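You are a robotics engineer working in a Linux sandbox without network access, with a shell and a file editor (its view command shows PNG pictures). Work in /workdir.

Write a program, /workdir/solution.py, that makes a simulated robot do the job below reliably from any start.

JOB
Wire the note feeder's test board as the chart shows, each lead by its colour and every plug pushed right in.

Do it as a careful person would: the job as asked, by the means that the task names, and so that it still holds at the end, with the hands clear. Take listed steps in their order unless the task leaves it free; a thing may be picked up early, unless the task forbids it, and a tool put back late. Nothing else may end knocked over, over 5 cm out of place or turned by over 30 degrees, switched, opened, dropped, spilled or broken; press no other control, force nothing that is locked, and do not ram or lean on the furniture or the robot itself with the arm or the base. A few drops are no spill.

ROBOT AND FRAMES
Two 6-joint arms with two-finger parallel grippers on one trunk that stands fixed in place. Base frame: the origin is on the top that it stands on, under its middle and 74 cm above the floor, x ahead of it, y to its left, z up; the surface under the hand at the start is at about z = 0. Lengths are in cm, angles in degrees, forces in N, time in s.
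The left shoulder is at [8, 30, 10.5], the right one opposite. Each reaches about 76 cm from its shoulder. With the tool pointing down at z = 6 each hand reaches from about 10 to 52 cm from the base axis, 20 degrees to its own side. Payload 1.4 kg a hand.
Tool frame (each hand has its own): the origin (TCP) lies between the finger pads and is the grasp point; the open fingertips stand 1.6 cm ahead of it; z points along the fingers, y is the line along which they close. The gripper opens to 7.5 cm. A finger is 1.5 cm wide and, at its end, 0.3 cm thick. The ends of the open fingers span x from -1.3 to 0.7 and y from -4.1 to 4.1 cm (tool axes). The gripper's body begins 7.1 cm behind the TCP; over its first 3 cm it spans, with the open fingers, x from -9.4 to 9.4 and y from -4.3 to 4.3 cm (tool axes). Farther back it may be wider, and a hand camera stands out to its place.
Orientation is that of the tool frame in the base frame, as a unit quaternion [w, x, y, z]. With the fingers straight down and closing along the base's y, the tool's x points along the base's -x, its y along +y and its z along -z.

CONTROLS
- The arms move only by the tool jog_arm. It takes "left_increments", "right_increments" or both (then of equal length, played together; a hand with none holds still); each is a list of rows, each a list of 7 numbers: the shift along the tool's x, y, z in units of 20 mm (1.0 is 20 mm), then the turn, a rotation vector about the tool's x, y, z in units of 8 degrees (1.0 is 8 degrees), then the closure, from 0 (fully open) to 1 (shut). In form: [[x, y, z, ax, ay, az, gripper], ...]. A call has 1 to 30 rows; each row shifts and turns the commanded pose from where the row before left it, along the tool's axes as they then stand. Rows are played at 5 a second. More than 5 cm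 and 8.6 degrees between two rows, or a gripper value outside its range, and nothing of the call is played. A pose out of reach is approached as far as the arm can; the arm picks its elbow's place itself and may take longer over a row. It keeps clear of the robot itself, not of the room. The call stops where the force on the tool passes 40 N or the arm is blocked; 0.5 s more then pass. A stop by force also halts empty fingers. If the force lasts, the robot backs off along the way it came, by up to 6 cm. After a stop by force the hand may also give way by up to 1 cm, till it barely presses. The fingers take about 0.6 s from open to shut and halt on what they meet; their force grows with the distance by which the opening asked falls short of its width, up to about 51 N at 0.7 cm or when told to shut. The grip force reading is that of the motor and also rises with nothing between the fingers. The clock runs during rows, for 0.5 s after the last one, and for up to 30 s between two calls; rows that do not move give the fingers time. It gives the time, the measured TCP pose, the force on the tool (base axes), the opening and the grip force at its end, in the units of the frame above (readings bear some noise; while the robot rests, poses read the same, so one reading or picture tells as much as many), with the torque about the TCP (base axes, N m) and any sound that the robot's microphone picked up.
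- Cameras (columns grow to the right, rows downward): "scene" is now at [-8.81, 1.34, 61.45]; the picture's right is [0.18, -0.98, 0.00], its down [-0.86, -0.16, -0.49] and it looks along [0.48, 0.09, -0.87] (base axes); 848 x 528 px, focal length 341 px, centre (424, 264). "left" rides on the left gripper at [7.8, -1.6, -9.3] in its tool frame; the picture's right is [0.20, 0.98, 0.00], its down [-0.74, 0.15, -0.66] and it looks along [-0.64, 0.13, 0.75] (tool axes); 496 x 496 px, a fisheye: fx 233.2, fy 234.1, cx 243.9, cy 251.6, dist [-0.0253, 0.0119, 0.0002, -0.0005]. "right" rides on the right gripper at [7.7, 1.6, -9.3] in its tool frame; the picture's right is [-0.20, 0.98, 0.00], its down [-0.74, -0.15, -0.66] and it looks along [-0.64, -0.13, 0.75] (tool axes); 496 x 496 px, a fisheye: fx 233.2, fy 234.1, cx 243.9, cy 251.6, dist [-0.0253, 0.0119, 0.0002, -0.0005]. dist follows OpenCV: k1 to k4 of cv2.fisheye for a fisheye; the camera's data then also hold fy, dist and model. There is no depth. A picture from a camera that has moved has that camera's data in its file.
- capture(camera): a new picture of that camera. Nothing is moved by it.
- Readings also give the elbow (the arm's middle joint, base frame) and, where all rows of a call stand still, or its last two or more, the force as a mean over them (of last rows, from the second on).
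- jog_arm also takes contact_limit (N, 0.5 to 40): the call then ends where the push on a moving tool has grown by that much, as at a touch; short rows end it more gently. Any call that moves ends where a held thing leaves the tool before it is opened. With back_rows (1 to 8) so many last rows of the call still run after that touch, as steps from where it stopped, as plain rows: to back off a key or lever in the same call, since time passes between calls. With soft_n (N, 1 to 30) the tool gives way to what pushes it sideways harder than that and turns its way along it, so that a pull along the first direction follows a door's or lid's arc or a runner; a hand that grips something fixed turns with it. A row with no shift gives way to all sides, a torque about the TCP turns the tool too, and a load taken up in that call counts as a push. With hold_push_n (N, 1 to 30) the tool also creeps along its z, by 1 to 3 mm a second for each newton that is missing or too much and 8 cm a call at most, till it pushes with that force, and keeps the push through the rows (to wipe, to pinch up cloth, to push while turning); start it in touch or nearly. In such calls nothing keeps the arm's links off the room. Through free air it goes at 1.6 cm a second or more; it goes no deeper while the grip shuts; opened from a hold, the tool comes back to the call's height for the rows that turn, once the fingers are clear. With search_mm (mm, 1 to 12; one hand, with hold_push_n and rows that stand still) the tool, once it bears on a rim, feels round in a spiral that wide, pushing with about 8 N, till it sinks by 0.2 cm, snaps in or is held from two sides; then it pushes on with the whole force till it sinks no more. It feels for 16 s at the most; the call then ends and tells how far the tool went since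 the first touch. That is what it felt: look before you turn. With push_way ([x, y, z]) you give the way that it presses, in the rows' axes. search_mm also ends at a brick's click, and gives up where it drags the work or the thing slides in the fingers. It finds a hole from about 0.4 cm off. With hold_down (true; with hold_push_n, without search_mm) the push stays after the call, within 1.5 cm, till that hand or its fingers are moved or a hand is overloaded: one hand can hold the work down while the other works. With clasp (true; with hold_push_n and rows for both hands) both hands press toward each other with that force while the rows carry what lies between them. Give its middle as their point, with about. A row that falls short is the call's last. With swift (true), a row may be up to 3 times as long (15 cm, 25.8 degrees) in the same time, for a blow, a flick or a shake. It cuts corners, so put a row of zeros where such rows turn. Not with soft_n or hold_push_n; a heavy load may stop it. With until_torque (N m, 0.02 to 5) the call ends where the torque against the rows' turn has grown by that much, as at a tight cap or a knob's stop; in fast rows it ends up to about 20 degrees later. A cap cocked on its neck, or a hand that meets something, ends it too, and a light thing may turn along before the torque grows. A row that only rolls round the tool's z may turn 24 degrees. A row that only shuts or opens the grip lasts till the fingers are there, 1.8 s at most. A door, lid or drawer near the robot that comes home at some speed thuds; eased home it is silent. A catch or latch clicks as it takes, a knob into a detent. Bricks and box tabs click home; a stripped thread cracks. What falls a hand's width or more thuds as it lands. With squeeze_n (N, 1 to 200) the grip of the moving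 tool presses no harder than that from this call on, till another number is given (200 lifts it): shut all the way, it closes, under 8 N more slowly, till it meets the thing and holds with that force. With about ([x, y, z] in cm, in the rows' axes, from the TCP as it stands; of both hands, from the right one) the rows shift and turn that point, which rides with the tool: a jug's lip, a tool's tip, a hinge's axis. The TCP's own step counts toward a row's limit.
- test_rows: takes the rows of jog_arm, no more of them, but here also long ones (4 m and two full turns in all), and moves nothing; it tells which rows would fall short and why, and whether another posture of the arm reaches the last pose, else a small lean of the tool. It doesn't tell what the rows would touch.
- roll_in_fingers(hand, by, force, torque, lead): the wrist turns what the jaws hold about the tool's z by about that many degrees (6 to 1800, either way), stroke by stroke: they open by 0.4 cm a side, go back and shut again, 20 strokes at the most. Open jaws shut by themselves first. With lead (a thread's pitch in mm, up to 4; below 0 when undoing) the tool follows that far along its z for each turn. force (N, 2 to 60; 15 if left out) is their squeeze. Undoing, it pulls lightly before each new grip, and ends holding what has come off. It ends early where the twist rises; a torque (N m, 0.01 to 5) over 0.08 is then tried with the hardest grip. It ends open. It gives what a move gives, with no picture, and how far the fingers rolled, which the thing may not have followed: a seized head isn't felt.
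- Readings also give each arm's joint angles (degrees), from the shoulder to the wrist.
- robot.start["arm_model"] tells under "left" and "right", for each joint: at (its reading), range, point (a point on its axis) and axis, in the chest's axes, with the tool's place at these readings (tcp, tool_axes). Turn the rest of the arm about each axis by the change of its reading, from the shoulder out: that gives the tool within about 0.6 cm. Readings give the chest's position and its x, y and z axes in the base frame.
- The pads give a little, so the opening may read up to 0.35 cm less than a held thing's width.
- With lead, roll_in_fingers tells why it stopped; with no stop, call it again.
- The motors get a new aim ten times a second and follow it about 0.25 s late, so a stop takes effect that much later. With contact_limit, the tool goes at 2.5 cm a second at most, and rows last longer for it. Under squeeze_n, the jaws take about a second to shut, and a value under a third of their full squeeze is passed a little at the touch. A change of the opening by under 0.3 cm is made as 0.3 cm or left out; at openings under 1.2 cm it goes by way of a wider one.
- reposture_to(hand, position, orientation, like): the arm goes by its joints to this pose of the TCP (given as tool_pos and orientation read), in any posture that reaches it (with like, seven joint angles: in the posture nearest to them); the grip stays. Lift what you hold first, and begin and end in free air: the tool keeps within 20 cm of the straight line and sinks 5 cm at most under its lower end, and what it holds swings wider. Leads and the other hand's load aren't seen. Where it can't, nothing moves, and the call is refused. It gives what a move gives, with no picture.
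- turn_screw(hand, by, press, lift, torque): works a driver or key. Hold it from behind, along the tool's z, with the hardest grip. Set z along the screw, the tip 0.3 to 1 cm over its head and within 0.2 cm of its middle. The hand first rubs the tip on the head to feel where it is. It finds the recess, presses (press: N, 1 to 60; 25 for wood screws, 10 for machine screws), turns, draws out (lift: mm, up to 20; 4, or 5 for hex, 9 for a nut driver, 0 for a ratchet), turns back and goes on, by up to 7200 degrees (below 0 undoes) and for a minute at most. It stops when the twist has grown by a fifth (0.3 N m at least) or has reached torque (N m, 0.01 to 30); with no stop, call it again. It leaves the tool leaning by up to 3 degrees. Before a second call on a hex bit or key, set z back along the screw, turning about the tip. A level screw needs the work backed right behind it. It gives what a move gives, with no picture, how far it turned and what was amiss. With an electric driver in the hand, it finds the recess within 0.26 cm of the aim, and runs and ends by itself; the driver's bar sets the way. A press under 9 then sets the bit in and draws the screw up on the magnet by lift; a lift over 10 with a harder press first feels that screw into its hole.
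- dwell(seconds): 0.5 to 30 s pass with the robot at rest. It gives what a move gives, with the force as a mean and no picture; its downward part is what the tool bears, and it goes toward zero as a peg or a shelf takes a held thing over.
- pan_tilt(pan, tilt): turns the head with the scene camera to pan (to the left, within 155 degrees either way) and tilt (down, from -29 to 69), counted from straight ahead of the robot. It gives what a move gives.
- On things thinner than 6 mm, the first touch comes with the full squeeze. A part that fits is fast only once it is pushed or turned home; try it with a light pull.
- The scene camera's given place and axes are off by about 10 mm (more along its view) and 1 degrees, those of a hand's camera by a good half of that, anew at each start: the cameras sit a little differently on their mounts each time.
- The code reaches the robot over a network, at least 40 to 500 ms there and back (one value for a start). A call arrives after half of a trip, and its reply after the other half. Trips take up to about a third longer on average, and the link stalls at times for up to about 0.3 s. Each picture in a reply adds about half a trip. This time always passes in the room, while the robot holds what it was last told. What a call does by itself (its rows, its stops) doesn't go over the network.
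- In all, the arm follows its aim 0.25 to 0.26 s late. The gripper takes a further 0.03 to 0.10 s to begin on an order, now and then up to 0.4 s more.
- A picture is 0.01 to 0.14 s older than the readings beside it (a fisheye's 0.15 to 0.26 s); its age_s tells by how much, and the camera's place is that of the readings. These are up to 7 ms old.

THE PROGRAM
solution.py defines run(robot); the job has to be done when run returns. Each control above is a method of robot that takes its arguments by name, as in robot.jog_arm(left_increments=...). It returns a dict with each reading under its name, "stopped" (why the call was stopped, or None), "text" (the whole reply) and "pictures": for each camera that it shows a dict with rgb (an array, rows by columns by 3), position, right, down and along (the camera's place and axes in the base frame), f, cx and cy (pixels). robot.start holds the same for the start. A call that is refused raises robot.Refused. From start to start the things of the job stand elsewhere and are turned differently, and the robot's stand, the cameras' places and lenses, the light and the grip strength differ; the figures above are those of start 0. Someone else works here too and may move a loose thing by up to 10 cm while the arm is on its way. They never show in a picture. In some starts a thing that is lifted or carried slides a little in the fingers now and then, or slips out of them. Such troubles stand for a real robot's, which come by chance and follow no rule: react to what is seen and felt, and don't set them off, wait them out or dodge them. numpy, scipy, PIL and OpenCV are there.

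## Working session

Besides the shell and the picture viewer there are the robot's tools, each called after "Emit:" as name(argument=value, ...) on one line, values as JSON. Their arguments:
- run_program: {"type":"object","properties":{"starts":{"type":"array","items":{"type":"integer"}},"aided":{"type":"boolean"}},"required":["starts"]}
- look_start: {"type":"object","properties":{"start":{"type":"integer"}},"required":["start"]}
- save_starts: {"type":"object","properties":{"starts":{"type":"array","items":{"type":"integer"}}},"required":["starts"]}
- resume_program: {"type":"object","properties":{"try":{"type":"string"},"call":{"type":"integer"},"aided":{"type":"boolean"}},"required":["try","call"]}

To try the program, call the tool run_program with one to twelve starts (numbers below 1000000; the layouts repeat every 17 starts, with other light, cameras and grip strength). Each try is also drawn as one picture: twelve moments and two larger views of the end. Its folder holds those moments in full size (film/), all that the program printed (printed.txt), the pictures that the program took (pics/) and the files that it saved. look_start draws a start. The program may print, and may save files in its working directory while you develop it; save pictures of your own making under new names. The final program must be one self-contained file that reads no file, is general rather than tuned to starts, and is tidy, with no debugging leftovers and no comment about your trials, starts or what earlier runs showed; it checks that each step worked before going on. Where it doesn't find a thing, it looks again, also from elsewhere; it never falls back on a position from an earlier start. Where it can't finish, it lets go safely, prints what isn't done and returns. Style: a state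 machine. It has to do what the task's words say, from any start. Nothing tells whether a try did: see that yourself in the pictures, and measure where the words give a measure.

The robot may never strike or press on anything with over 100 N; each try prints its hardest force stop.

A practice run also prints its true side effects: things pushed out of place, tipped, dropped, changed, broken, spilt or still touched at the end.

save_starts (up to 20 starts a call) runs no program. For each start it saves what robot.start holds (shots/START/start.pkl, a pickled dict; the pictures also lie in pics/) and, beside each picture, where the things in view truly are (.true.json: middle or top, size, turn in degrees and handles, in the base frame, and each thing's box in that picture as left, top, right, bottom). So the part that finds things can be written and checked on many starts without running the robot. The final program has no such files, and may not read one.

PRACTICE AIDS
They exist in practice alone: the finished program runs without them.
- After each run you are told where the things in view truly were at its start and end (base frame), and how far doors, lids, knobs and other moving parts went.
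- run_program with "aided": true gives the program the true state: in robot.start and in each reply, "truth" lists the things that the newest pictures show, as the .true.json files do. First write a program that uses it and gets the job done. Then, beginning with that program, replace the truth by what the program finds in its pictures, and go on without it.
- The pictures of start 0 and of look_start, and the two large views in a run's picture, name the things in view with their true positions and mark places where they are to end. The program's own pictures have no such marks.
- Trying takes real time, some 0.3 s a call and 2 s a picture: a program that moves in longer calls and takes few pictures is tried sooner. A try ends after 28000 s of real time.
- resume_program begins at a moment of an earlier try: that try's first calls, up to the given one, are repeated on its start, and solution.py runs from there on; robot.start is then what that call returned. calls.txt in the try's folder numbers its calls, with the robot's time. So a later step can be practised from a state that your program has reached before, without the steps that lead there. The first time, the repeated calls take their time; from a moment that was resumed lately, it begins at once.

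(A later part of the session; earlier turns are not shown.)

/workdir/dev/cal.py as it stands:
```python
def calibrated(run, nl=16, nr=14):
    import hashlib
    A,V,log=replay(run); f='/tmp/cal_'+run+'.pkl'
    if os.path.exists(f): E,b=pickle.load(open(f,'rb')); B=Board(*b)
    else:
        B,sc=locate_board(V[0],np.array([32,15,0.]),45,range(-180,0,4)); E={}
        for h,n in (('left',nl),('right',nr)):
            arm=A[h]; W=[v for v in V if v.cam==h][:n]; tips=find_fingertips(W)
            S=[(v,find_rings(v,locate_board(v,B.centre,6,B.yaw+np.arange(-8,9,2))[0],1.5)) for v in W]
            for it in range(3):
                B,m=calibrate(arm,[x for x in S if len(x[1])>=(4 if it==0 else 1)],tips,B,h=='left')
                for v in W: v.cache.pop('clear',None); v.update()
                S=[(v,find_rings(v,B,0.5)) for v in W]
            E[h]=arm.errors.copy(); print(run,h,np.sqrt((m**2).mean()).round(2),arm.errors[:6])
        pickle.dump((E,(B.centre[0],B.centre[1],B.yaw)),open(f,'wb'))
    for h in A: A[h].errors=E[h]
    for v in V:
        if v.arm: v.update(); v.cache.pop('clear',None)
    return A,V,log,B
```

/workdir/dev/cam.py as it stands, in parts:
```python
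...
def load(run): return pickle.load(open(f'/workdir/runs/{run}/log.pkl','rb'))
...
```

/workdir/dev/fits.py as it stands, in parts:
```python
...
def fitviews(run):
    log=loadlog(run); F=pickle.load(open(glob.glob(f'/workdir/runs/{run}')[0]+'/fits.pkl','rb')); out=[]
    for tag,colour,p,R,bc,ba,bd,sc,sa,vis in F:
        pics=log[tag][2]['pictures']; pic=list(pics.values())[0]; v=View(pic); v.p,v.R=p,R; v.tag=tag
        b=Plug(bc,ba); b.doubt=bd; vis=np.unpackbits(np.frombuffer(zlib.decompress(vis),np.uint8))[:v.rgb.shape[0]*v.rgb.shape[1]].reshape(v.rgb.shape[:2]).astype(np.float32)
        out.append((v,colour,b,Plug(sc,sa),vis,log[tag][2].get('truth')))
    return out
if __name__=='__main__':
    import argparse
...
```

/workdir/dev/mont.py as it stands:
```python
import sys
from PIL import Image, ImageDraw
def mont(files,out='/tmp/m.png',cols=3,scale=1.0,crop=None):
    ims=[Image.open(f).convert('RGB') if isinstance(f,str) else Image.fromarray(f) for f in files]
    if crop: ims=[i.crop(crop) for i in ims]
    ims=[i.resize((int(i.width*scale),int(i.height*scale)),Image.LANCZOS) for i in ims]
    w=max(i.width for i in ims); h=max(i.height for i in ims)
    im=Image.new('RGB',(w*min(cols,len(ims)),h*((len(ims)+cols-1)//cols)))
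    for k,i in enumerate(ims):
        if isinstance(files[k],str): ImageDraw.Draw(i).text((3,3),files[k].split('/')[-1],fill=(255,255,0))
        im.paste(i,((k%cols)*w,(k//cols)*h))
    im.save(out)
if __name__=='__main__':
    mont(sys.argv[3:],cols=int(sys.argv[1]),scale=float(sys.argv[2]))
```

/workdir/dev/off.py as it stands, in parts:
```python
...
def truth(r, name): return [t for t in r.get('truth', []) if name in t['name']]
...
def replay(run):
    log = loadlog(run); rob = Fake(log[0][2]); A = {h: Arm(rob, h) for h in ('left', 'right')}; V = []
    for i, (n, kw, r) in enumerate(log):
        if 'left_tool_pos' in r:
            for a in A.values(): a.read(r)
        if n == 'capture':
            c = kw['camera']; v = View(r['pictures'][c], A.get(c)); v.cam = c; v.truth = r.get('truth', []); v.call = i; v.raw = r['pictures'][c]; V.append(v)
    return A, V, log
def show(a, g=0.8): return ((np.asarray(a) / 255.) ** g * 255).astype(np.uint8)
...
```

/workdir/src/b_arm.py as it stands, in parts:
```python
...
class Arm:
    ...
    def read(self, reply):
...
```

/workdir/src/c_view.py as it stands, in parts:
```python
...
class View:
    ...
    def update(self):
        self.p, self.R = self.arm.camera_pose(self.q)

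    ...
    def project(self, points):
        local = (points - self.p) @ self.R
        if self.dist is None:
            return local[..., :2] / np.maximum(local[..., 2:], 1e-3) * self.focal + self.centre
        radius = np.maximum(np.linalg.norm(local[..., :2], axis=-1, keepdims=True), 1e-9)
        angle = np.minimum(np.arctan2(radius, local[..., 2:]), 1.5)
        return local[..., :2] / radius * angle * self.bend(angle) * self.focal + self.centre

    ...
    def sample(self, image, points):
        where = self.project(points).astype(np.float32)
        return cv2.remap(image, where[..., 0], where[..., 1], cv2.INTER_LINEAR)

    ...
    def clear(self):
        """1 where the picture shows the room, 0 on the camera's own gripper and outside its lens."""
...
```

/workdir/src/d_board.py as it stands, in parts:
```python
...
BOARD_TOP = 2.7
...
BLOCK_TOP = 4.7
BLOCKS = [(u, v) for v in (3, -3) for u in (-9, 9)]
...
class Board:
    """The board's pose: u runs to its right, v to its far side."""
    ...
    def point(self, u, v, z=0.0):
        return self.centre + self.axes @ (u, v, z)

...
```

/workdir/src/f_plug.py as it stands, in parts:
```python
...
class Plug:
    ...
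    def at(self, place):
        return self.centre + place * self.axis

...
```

```bash
cd /workdir; head -n 24 runs/014_start2/printed.txt | cut -c1-250; echo; head -n 60 runs/013_start2/printed.txt | grep -v '^mv' | cut -c1-200;  grep -v 'settle\|observe' runs/020_start2/notes.txt | cut -c1-170 | tail -n 52
```

```text
mv 1 [25.86 22.61 12.64] err [-0.29  0.04 -0.21] [0.7 0.5 0.1] F [-2.1, -1.9, -1.7] w 1.12 60.3 None
mv 2 [26.1  22.69  8.94] err [-0.01  0.12  0.24] [ 0.7 -0.   0.2] F [0.4, 0.4, 1.1] w 1.12 60.4 None
mv 4 [26.1  22.69  7.94] err [ 0.02 -0.02 -0.05] [-0.2  0.3  0.1] F [0.3, -1.4, 0.5] w 1.12 59.9 None
TRIAL 0 [0.24 0.08 0.  ] tip [0.24 0.04 0.25]
['time: 57.5', "left joints allow a turn about the tool's z of: [30.0, -230.0]", 'the left tool went since the first touch: [-0.22, 0.11, -0.8]', 'stopped in row 3 (left hand): it sank and bears again, or is held from two sides; the commanded pose is
      tip [ 0.02 -0.1  -0.88] [0.8, 0.4, -0.2]
   inhand [-0.29  0.08  1.06] [26.2, 21.7, 6.4] tilt 2 other [([35.7, 3.4, 0.9], 75)]
      out [-0.09 -0.02  3.  ] [0.4, -0.9, -1.5]
   inhand [-0.33  0.04  1.1 ] [26.1, 21.7, 10.3] tilt 2 other [([35.7, 3.4, 0.9], 75)]
mv 9 [25.77 22.9   8.94] err [0.07 0.04 0.16] [-0.5 -0.4  0. ] F [1.2, 1.6, 1.1] w 1.12 60.1 None
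mv 13 [25.77 22.9   7.94] err [-0.06 -0.04 -0.15] [-0.1  0.5  0.3] F [1.7, 2.3, 0.6] w 1.12 59.5 None
TRIAL 0 [-0.09  0.29 -0.  ] tip [-0.18  0.24  0.15]
['time: 81.9', "left joints allow a turn about the tool's z of: [20.0, -40.0]", 'the left tool went since the first touch: [-0.49, -0.07, -0.56]', 'stopped in row 3 (left hand): it sank and bears again, or is held from two sides; the commanded pose i
      tip [-0.08 -0.03 -0.45] [-1.0, 0.6, -0.2]
   inhand [-0.32  0.2   1.14] [25.8, 21.8, 6.8] tilt 10 other [([35.7, 3.4, 0.9], 75)]
      out [-0.2  -0.11  3.58] [0.4, 0.5, -0.8]
   inhand [-0.26  0.19  1.08] [25.7, 21.8, 10.8] tilt 9 other [([35.7, 3.4, 0.9], 75)]
mv 18 [25.96 22.33  8.94] err [-0.36 -0.03 -0.12] [0.3 0.6 0.2] F [-1.9, 0.5, 0.5] w 1.12 60.2 None
mv 22 [25.96 22.33  7.94] err [ 0.01  0.01 -0.24] [ 0.3  0.2 -0.1] F [0.8, 0.0, -0.6] w 1.12 60.5 None
TRIAL 0 [ 0.09 -0.29  0.  ] tip [ 0.09 -0.26  0.06]
['time: 109.3', "left joints allow a turn about the tool's z of: [30.0, -230.0]", 'the left tool went since the first touch: [0.43, -0.24, -0.16]']
      tip [ 0.82 -0.86 -0.23] [-2.6, 5.8, 13.9]
   inhand [-0.47  0.07  1.05] [27.0, 21.1, 7.2] tilt 6 other [([35.7, 3.4, 0.9], 75)]
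      out [ 0.52 -0.04  1.41] [0.2, 1.0, -2.4]

goq right t=42.9 to [39.99  1.    9.  ] err [-0.06 -0.45  0.39] dq [-0.3 -1.   0.4  0.6  0.6 -0.2] F [-6.7, -2.7, -1.8] w 7.51 stop None
TRIAL 0 [0.19 0.06 0.  ] tip [0.11 0.03 0.42]
      tip [0.44 0.17 0.01] [0.0, -1.2, 1.3]
      tip [ 0.53 -0.04 -0.1 ] [-1.2, 2.5, 6.4]
   inhand [-0.33  0.14  1.11] [26.8, 21.6, 7.2] tilt 2 other [([35.7, 3.4, 0.9], 76)]
TRIAL 0 [0.29 0.09 0.  ] tip [0.22 0.08 0.23]
      tip [ 0.53  0.16 -0.08] [-1.6, 1.3, 5.6]
      tip [ 0.71 -0.09 -0.11] [-2.2, 3.6, 8.4]
   inhand [-0.32  0.18  1.07] [27.0, 21.6, 7.2] tilt 2 other [([35.7, 3.4, 0.9], 76)]
TRIAL 0 [0.38 0.12 0.  ] tip [0.38 0.18 0.4 ]
      tip [ 0.14  0.11 -0.13] [-0.2, 0.7, 4.6]
      tip [ 0.04 -0.03 -0.76] [-0.7, -0.4, 6.1]
   inhand [-0.38  0.04  1.08] [26.3, 21.6, 6.6] tilt 1 other [([35.7, 3.4, 0.9], 76)]
TRIAL 0 [-0.29 -0.09 -0.  ] tip [-0.21 -0.13  0.4 ]
      tip [-0.05 -0.16 -0.4 ] [-0.5, 0.8, 2.7]
      tip [-0.04 -0.17 -0.81] [-1.8, 2.6, 7.0]
   inhand [-0.3   0.11  1.03] [26.2, 21.5, 6.5] tilt 2 other [([35.7, 3.4, 0.9], 76)]
TRIAL 0 [ 0.09 -0.29  0.  ] tip [ 0.16 -0.2   0.25]
      tip [ 0.13 -0.18 -0.16] [-0.5, 1.9, 6.7]
      tip [ 0.1  -0.26 -0.19] [-3.9, 4.9, 14.2]
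   inhand [-0.25  0.13  1.  ] [26.4, 21.5, 7.1] tilt 1 other [([35.7, 3.4, 0.9], 76)]
TRIAL 0 [-0.09  0.29 -0.  ] tip [-0.11  0.21  0.25]
      tip [-0.26  0.22 -0.11] [-1.1, 2.5, 6.4]
      tip [ 0.15  0.06 -0.13] [-3.6, 2.8, 9.4]
   inhand [-0.3   0.12  1.01] [26.4, 21.8, 7.2] tilt 1 other [([35.7, 3.4, 0.9], 76)]
TRIAL 0 [ 0.15 -0.48  0.  ] tip [ 0.07 -0.48  0.24]
      tip [-0.03 -0.5  -0.1 ] [-0.2, 2.9, 5.1]
      tip [ 0.13 -0.72 -0.12] [-2.0, 3.7, 9.6]
   inhand [-0.3   0.11  1.03] [26.4, 21.0, 7.2] tilt 1 other [([35.7, 3.4, 0.9], 76)]
TRIAL 10 [ 0. -0.  0.] tip [-0.06 -0.07  0.39]
      tip [-0.01 -0.08 -0.35] [-0.9, -1.3, 3.9]
      tip [-0.01 -0.07 -0.47] [-2.4, 1.7, 10.3]
   inhand [-0.22  0.09  0.97] [26.4, 21.2, 6.8] tilt 11 other [([35.7, 3.4, 0.9], 76)]
TRIAL 20 [ 0. -0.  0.] tip [-0.11  0.05  0.1 ]
      tip [-0.01  0.36 -0.09] [0.5, -0.2, 5.4]
      tip [-0.    0.39 -0.13] [-0.5, 1.3, 9.9]
   inhand [-0.18  0.02  0.83] [26.5, 21.2, 7.1] tilt 21 other [([35.7, 3.4, 0.9], 76)]
TRIAL 35 [ 0. -0.  0.] tip [0.02 0.06 0.29]
      tip [-0.13  0.44 -0.09] [1.5, -2.5, 5.2]
  look_over left [41.6  61.41  0.  ] {'red': [(array([33.7, 41.3,  3.3]), 0.43)], 'blue': [(array([46.7, 67.9,  0.6]), 0.79), (array([43.2, 69.8,  0.6]), 0.79)], 'black':
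  plan ['yellow', 'yellow', 'red', 'black', 'black', 'blue', 'red', 'blue']
STATE find None None call 62 t 140.9
  look_over left [36.29 -1.05  0.  ] {'red': [(array([38.2,  8.4,  0.6]), 0.87), (array([37.8,  4.5,  0.6]), 0.85)], 'yellow': [(array([36.1,  0.9,  0.6]), 0.62), (array(
STATE pick yellow None call 64 t 149.4
  pick left [36.13  0.94  0.6 ] [1.   0.09 0.  ] -1 -0.21
    belief [36.09  0.93  0.6 ] [1.   0.06 0.03] truth [ 0.05 -0.1   0.  ]
    belief [36.07  0.91  0.6 ] [1.   0.06 0.07] truth [ 0.07 -0.12  0.01]
    down [ 0.03 -0.13  0.26] [ 0.9 -2.8  4. ]
    load [-0.84  0.01  1.14] 176.34 -0.01 width 1.1
STATE present yellow None call 78 t 170.3
  station [30.02  4.39 20.4 ] -101.16 [-0.67  0.13  0.73] [-0.02 -0.4   0.2   0.27 -0.22]
STATE clamp yellow None call 79 t 175.6
    load [-0.86  0.01  1.08] 175.77 -0.01 width 1.1
    left belief [29.87  4.32 20.3 ] [-0.19 -0.98 -0.01] truth [-0.24 -0.01  0.1 ]
    right belief [29.88  4.26 20.29] [-0.12 -0.99 -0.08]
    right belief [29.85  4.25 20.3 ] [-0.12 -0.99 -0.07]
    clamped 0.2 [-1.8 -0.6  0.6] [ 1.8 -2.1  1.8]
STATE regrasp yellow None call 90 t 190.5
    belief [29.87  4.46 20.22] [-0.19 -0.98  0.  ] truth [-0.28 -0.02  0.02] pads 0.1
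    belief [29.86  4.45 20.27] [-0.16 -0.99 -0.02] truth [-0.16 -0.    0.07] pads 0.07
    belief [29.85  4.4  20.3 ] [-0.16 -0.99 -0.02] truth [-0.11 -0.01  0.1 ] pads 0.07
    load [0.23 0.   1.26] 61.36 0.01 width 1.08
STATE approach yellow None call 109 t 221.4
  approach 206.68 [ -0.61 -20.38 121.12  68.84  61.74 -66.53]
STATE insert yellow BUTTON IN call 110 t 227.1
    load [ 0.22 -0.01  1.29] 60.74 0.0 width 1.08
    hole [ 0.06 -0.08 -0.  ]
    over [0.12 0.03 0.8 ] truth (array([0.11, 0.04, 3.9 ]), 4)
    peck 0 depth -0.07 [-0.25  0.1   0.03] [-1.   1.5 10.4] truth (array([0.77, 0.43, 0.  ]), 5)
    seen offset [0.8  0.41 0.  ] True [0.19 0.03 1.35]
    over [ 0.13 -0.03  0.24] truth (array([0.77, 0.43, 0.  ]), 5)
    peck 1 depth 0.71 [-0.03  0.18 -0.72] [ 0.  -0.3 10.5] truth (array([-0.17, -0.09, -0.7 ]), 5)
STATE seat yellow BUTTON IN call 123 t 243.8
    push 8 True [-0.01 -0.   -0.74] [-0.    0.01 -1.  ] [-1.9  0.1 14.6]
    push 11 True [-0.01  0.06 -0.82] [-0.    0.01 -1.  ] [-1.3 -0.3 15.7]
    push 14 True [-0.11  0.05 -0.95] [-0.01  0.01 -1.  ] [ 0.1 -0.9 18. ]
    push 17 True [-0.25  0.06 -1.1 ] [-0.01  0.01 -1.  ] [-1.2 -0.9 22. ]
    push 20 True [-0.32  0.06 -1.19] [-0.01  0.01 -1.  ] [-2.3 -0.1 24.6]
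    push 23 True [-0.36  0.07 -1.24] [-0.01  0.01 -1.  ] [-2.2 -0.7 28.9]
    push 26 True [-0.37  0.1  -1.27] [-0.01  0.01 -1.  ] [-2.9 -0.4 30. ]
    push 29 True [-0.38  0.12 -1.3 ] [-0.02  0.01 -1.  ] [-2.7  0.2 33.9]
    truth (array([-0.17, -0.09, -0.8 ]), 5)
    eased [ 0.03 -0.08 -0.75] [ 0.8 -1.7  3.6]
    released (array([ 0.01,  0.03, -0.8 ]), 0)
STATE find yellow BUTTON IN call 136 t 263.4
  look_over left [36.43 -3.05  0.  ] {'red': [(array([37.8,  4.6,  0.6]), 0.81), (array([38.2,  8.4,  0.6]), 0.76)], 'yellow': [(array([31.9,  6.1,  0.6]), 0.69), (array(
STATE pick yellow BUTTON IN call 138 t 269.6
  pick left [31.92  6.1   0.6 ] [ 0.28 -0.96  0.09] -1 -5.32
    belief [32.55  5.97  1.78] [-0.   -0.88 -0.47] truth [-0.29  0.    0.3 ]
SETBACK the left arm cannot reach [32.6  5.2  4.5]
STATE recover yellow BUTTON IN call 140 t 274.8
```

```bash
cd /workdir; grep -v 'settle\|observe' runs/020_start5/notes.txt | cut -c1-170 | tail -n 48
```

```text
  look_over left [32.69  5.63  0.  ] {'yellow': [(array([32. , -3.7,  0.6]), 0.67), (array([32. ,  0.3,  0.6]), 0.66)], 'black': [(array([26.3, 26.2,  3.3]), 0.89), (arra
STATE pick red None call 64 t 129.6
  pick left [33.2   7.61  0.6 ] [ 0.97 -0.24 -0.  ] -1 0.19
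    belief [33.18  7.6   0.6 ] [ 0.97 -0.24 -0.01] truth [-0.06  0.15 -0.  ]
    belief [33.15  7.6   0.6 ] [ 0.97 -0.25 -0.01] truth [-0.06  0.12 -0.  ]
    down [-0.03  0.   -0.08] [-0.2  0.2  5.1]
    load [-1.01 -0.03  0.93] 179.19 -0.03 width 1.1
STATE present red None call 74 t 142.6
  station [27.09  5.91 19.88] -101.3 [-0.67  0.13  0.73] [ 0.29 -0.03 -0.06  0.45 -0.24]
STATE clamp red None call 75 t 147.0
    load [-0.99  0.    0.9 ] -179.65 -0.01 width 1.1
    left belief [27.11  5.86 19.88] [-0.2  -0.98  0.03] truth [-0.14  0.32 -0.12]
    right belief [27.11  5.86 19.88] [-0.2  -0.98  0.03]
    right belief [27.12  5.83 19.86] [-0.18 -0.98  0.01]
    clamped 0.2 [0.7 1.4 0.9] [ 0.7 -2.   0.4]
STATE regrasp red None call 88 t 162.2
    belief [26.92  5.89 19.73] [-0.2  -0.98  0.02] truth [-0.16  0.23 -0.07] pads 0.03
    belief [27.1   5.89 19.67] [-0.17 -0.99  0.  ] truth [-0.18  0.42 -0.13] pads -0.01
    belief [27.02  5.83 19.69] [-0.16 -0.99  0.  ] truth [-0.11  0.34 -0.01] pads -0.01
    load [ 0.31 -0.    1.18] 61.37 0.01 width 1.13
STATE approach red None call 106 t 188.3
  swing [32.28  3.75  0.6 ] [22.88 57.47  0.  ]
  approach 4.75 [-28.53 -22.3  122.64  64.84 116.35  59.38]
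STATE insert red SWITCH IN call 111 t 210.2
    load [ 0.25 -0.02  1.23] 59.75 0.01 width 1.13
    hole [-0.03 -0.   -0.  ]
    over [0.07 0.09 0.74] truth (array([-0.22,  0.01,  3.9 ]), 1)
    peck 0 depth -0.03 [-0.1  -0.03  0.02] [-1.4 -1.  10. ] truth (array([-0.89, -0.44,  0.  ]), 2)
    seen offset [-0.86 -0.33  0.  ] False [ 0.23 -0.02  1.27]
    over [0.05 0.07 0.35] truth (array([-0.89, -0.44,  0.  ]), 2)
    peck 1 depth 0.77 [-0.05 -0.2  -0.82] [0.1 0.6 7.2] truth (array([ 0.09, -0.07, -0.8 ]), 2)
STATE seat red SWITCH IN call 124 t 225.0
    push 8 True [ 0.02 -0.02 -1.  ] [-0.   -0.01 -1.  ] [-0.4  1.3 10.9]
    push 11 True [ 0.   -0.06 -1.12] [-0.01 -0.01 -1.  ] [ 0.5  0.8 16.7]
    push 14 True [-0.03 -0.11 -1.52] [-0.01 -0.01 -1.  ] [ 0.8  0.3 15.9]
    push 17 True [-0.07 -0.15 -1.63] [-0.01 -0.01 -1.  ] [ 0.2  1.3 18.5]
    push 20 True [-0.16 -0.24 -1.76] [-0.01 -0.02 -1.  ] [-0.4  2.1 20.5]
    push 23 True [-0.32 -0.31 -1.89] [-0.02 -0.02 -1.  ] [ 0.1  0.1 22.4]
    push 26 True [-0.36 -0.33 -1.94] [-0.02 -0.02 -1.  ] [-1.8  0.6 25.5]
    push 29 True [-0.4  -0.36 -1.97] [-0.02 -0.02 -1.  ] [ 1.   0.6 27.8]
    truth (array([ 0.09, -0.07, -1.4 ]), 2)
    eased [ 0.02  0.05 -1.39] [-0.9 -0.5  5.9]
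    released (array([-0.02,  0.02, -1.3 ]), 2)
STATE find red SWITCH IN call 137 t 242.9
  look_over left [28.46  8.1   0.  ] {'yellow': [(array([32. ,  0.3,  0.6]), 0.64), (array([32.1, -3.4,  0.6]), 0.47)], 'black': [(array([42.8, 10.7,  0.6]), 0.27)]}
STATE pick black SWITCH IN call 139 t 247.8
SETBACK neither hand can get at the black plug
STATE recover black SWITCH IN call 139 t 247.8
```

```bash
cd /workdir/dev; python3 fits.py 020_start8 77,80,85,87,170,173,179,182 -s 120 -z 3; cp /tmp/m.png /tmp/a.png;  python3 fits.py 020_start8 77,80,85,87,170,173,179,182 -u -s 120 -z 3; python3 -c "
import cv2,numpy as np
cv2.imwrite('/tmp/m.png',np.vstack([cv2.imread('/tmp/a.png'),cv2.imread('/tmp/m.png')]))"
```

```text
(no output)
```

View /tmp/m.png

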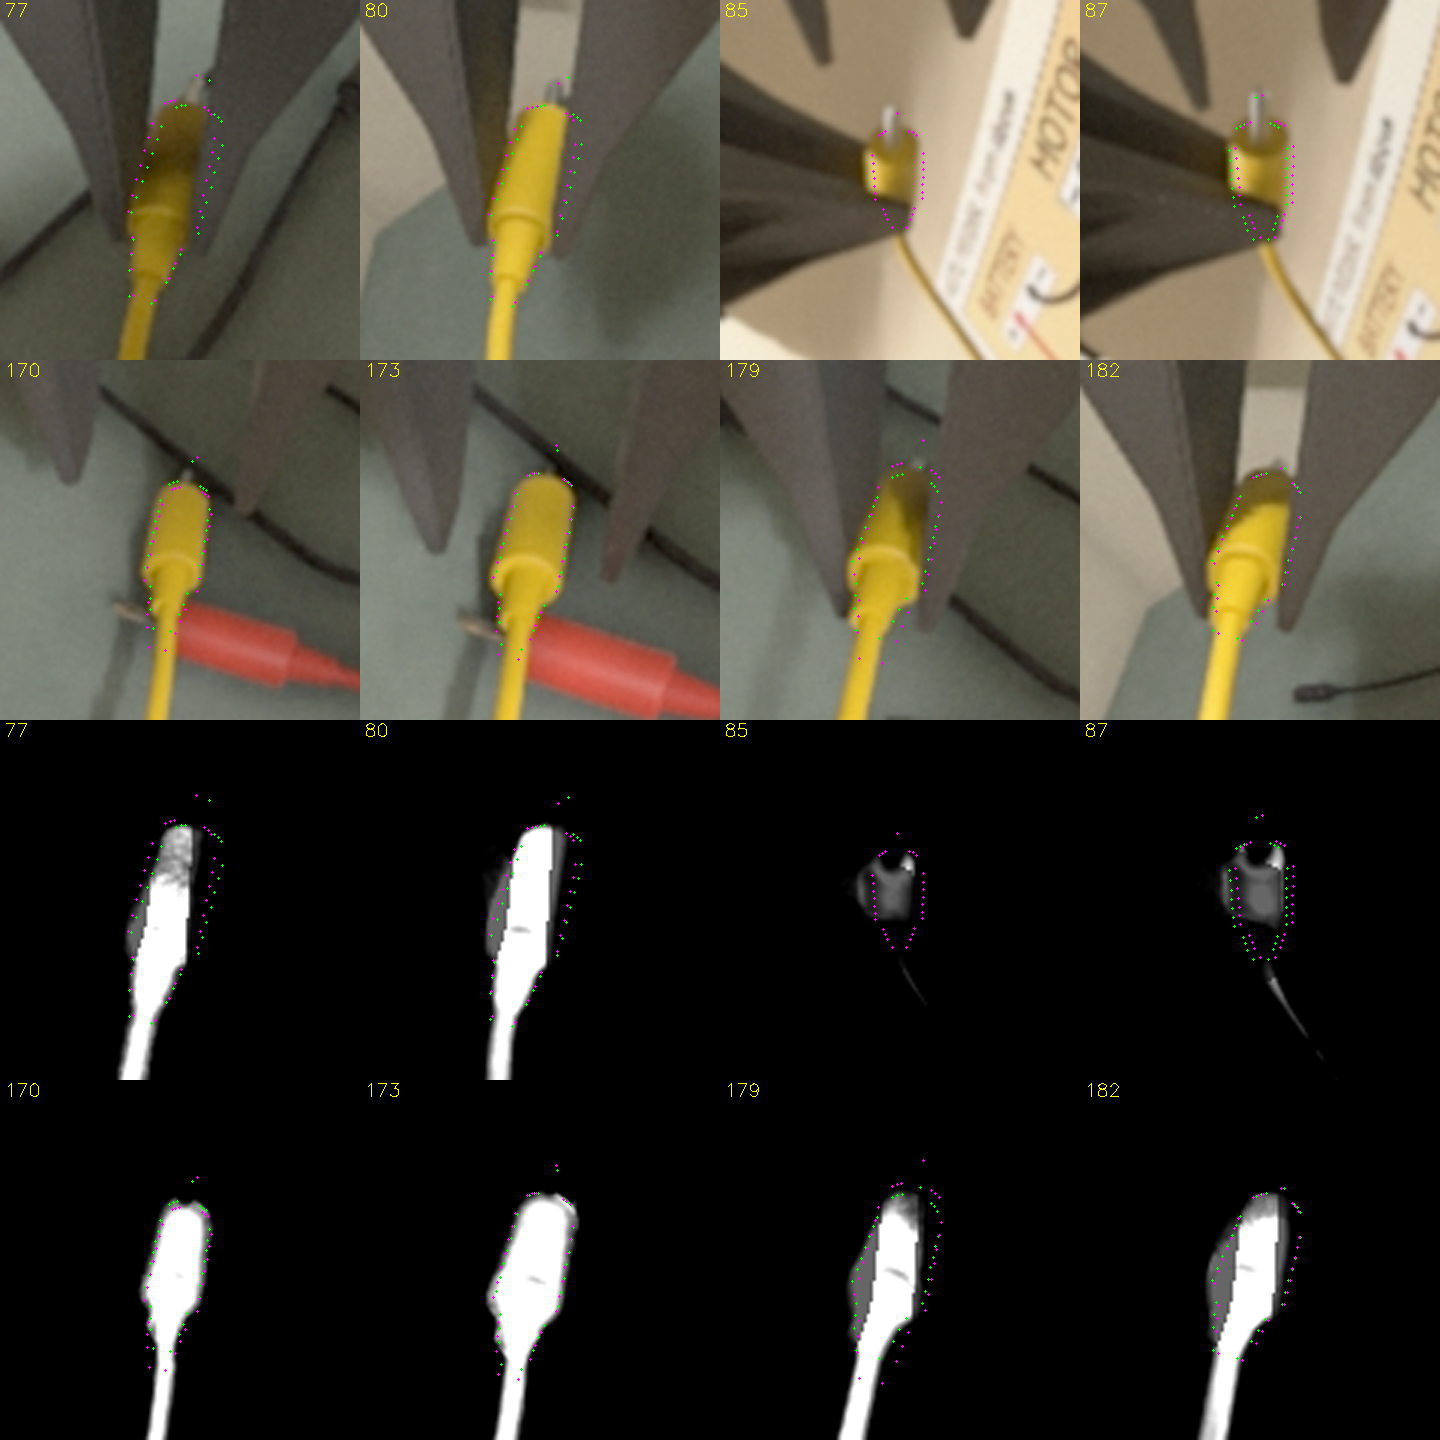

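```bash
cd /workdir/dev; cat > t15.py <<'EOF'
exec(open('/workdir/dev/fits.py').read().split("if __name__")[0])
ims=[]
for run,tags in (('020_start8',(118,121,129,137,145)),('020_start2',(112,115,123)),('020_start5',(113,116)),('020_start0',(136,159))):
    F=fitviews(run); T=sorted({v.tag for v,*_ in F if v.tag>105}); print(run,T)
    for v,colour,b,s,vis,tr in F:
        if v.tag in tags:
            c=v.project(s.at(1.3)).round().astype(int)
            im=np.ascontiguousarray(np.rot90(cv2.resize(show(v.rgb,0.8)[c[1]-36:c[1]+44,c[0]-22:c[0]+22],None,fx=6,fy=6,interpolation=cv2.INTER_CUBIC),2))
            x=(v.project(s.tip)-c+(22,36)+0.5)*6; cv2.circle(im,(int(264-x[0]),int(480-x[1])),2,(0,255,0),-1)
            cv2.putText(im,run[-1]+':'+str(v.tag),(4,16),0,0.6,(255,255,0),1); ims.append(im)
mont(ims,cols=6,scale=1,out='/tmp/m.png')
EOF
python3 t15.py
```

```text
020_start8 [115, 118, 121, 129, 137, 145, 168, 170, 173, 179, 182]
020_start2 [109, 112, 115, 138, 140]
020_start5 [106, 113, 116, 139]
020_start0 [110, 117, 120, 128, 136, 144, 151, 159, 167, 175]
```

View /tmp/m.png

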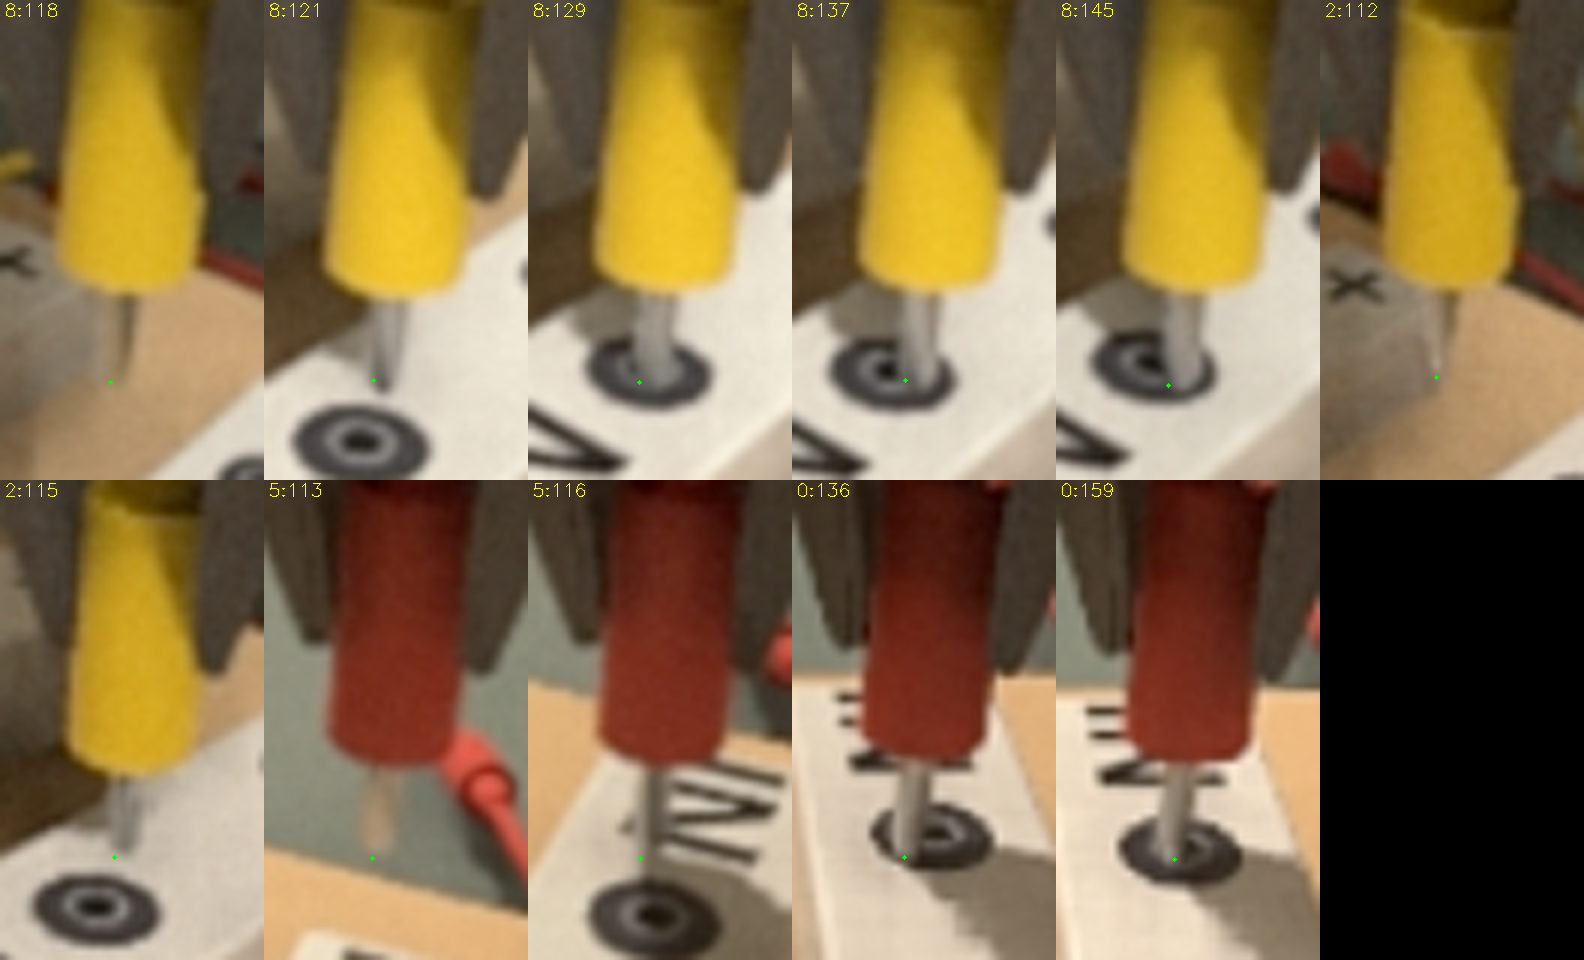

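```bash
cd /workdir/dev; cat >> off.py <<'EOF'
import zlib
def states(run):
    d = glob.glob(f'/workdir/runs/{run}')[0]; return pickle.load(open(d + '/states.pkl', 'rb'))
def posed(run):
    """views of a state-machine run with that run's last calibration"""
    A, V, log = replay(run); S = states(run); name, plain = pickle.loads(S[max(S)]); j = plain[1]
    for h in A: A[h].errors = j[h][1]['errors']
    b = j['room'][1]['board'][1]; B = Board(*b['centre'][:2], b['yaw'])
    for v in V:
        v.tag = v.call
        if v.arm: v.update(); v.cache.pop('clear', None)
    t = truth(log[0][2], 'board'); TB = Board(*t[0]['centre'][:2], t[0]['yaw']) if t else None
    return A, V, log, B, TB
EOF
cat > t16.py <<'EOF'
exec(open('/workdir/dev/off.py').read()); exec(open('/workdir/dev/cal.py').read())
for run in ('020_start0','020_start2','020_start5','020_start8','019_start0','019_start2','019_start5','019_start8'):
    if run.startswith('020'): A,V,log,B,TB=posed(run)
    else: A,V,log,B=calibrated(run)
    pts=np.array([[B.point(u+du,v+dv,BLOCK_TOP) for u,v in BLOCKS for du in (-0.5,0,0.5) for dv in (-0.7,0,0.7)]])
    ob=np.array([[B.point(u,v,BOARD_TOP) for u in (-16,-2,2,16) for v in (-6,-1,1,6)]])
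    for h in A:
        W=[v for v in V if v.cam==h][:12]
        rows=[]
        for v in W:
            c=v.sample(v.rgb.astype(np.float32),pts)[0]; ok=v.sample(v.clear(),pts)[0]>0.9; c=c[ok]
            c=c[c[:,1]>=np.median(c[:,1])]; o=v.sample(v.rgb.astype(np.float32),ob)[0]
            rows.append(np.r_[np.median(c,0),np.median(o,0)])
        rows=np.array(rows); m=np.median(rows,0); print(run,h,m[:3],'sd',np.log(rows[:,0]/rows[:,2]).std().round(3),rows[:,1].std().round(),'rg,gb',np.log(m[0]/m[1]).round(2),np.log(m[1]/m[2]).round(2),'board',np.log(m[3]/m[4]).round(2),np.log(m[4]/m[5]).round(2))
EOF
python3 t16.py
```

```text
020_start0 left [236.19 216.4  185.14] sd 0.007 11.0 rg,gb 0.09 0.16 board 0.3 0.45
020_start0 right [232.45 220.44 193.01] sd 0.018 6.0 rg,gb 0.05 0.13 board 0.29 0.46
020_start2 left [219.14 203.82 180.56] sd 0.021 14.0 rg,gb 0.07 0.12 board 0.27 0.42
020_start2 right [245.64 230.66 194.93] sd 0.02 8.0 rg,gb 0.06 0.17 board 0.3 0.54
020_start5 left [229.89 213.73 181.69] sd 0.015 11.0 rg,gb 0.07 0.16 board 0.29 0.47
020_start5 right [248.31 246.07 223.68] sd 0.016 11.0 rg,gb 0.01 0.1 board 0.22 0.44
020_start8 left [238.91 231.8  213.14] sd 0.011 10.0 rg,gb 0.03 0.08 board 0.24 0.4
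020_start8 right [251.23 243.3  222.34] sd 0.015 13.0 rg,gb 0.03 0.09 board 0.27 0.44
019_start0 left [232.35 211.62 180.57] sd 0.023 16.0 rg,gb 0.09 0.16 board 0.3 0.46
019_start0 right [242.36 232.8  206.7 ] sd 0.091 44.0 rg,gb 0.04 0.12 board 0.27 0.45
019_start2 left [217.32 201.35 178.21] sd 0.017 11.0 rg,gb 0.08 0.12 board 0.27 0.42
019_start2 right [251.98 238.58 205.08] sd 0.047 9.0 rg,gb 0.05 0.15 board 0.29 0.52
019_start5 left [238.03 221.62 188.51] sd 0.051 15.0 rg,gb 0.07 0.16 board 0.3 0.47
019_start5 right [242.96 243.68 227.54] sd 0.024 9.0 rg,gb -0.0 0.07 board 0.22 0.43
019_start8 left [242.3  237.97 223.23] sd 0.026 15.0 rg,gb 0.02 0.06 board 0.24 0.39
019_start8 right [244.02 235.86 216.5 ] sd 0.042 17.0 rg,gb 0.03 0.09 board 0.24 0.42
```

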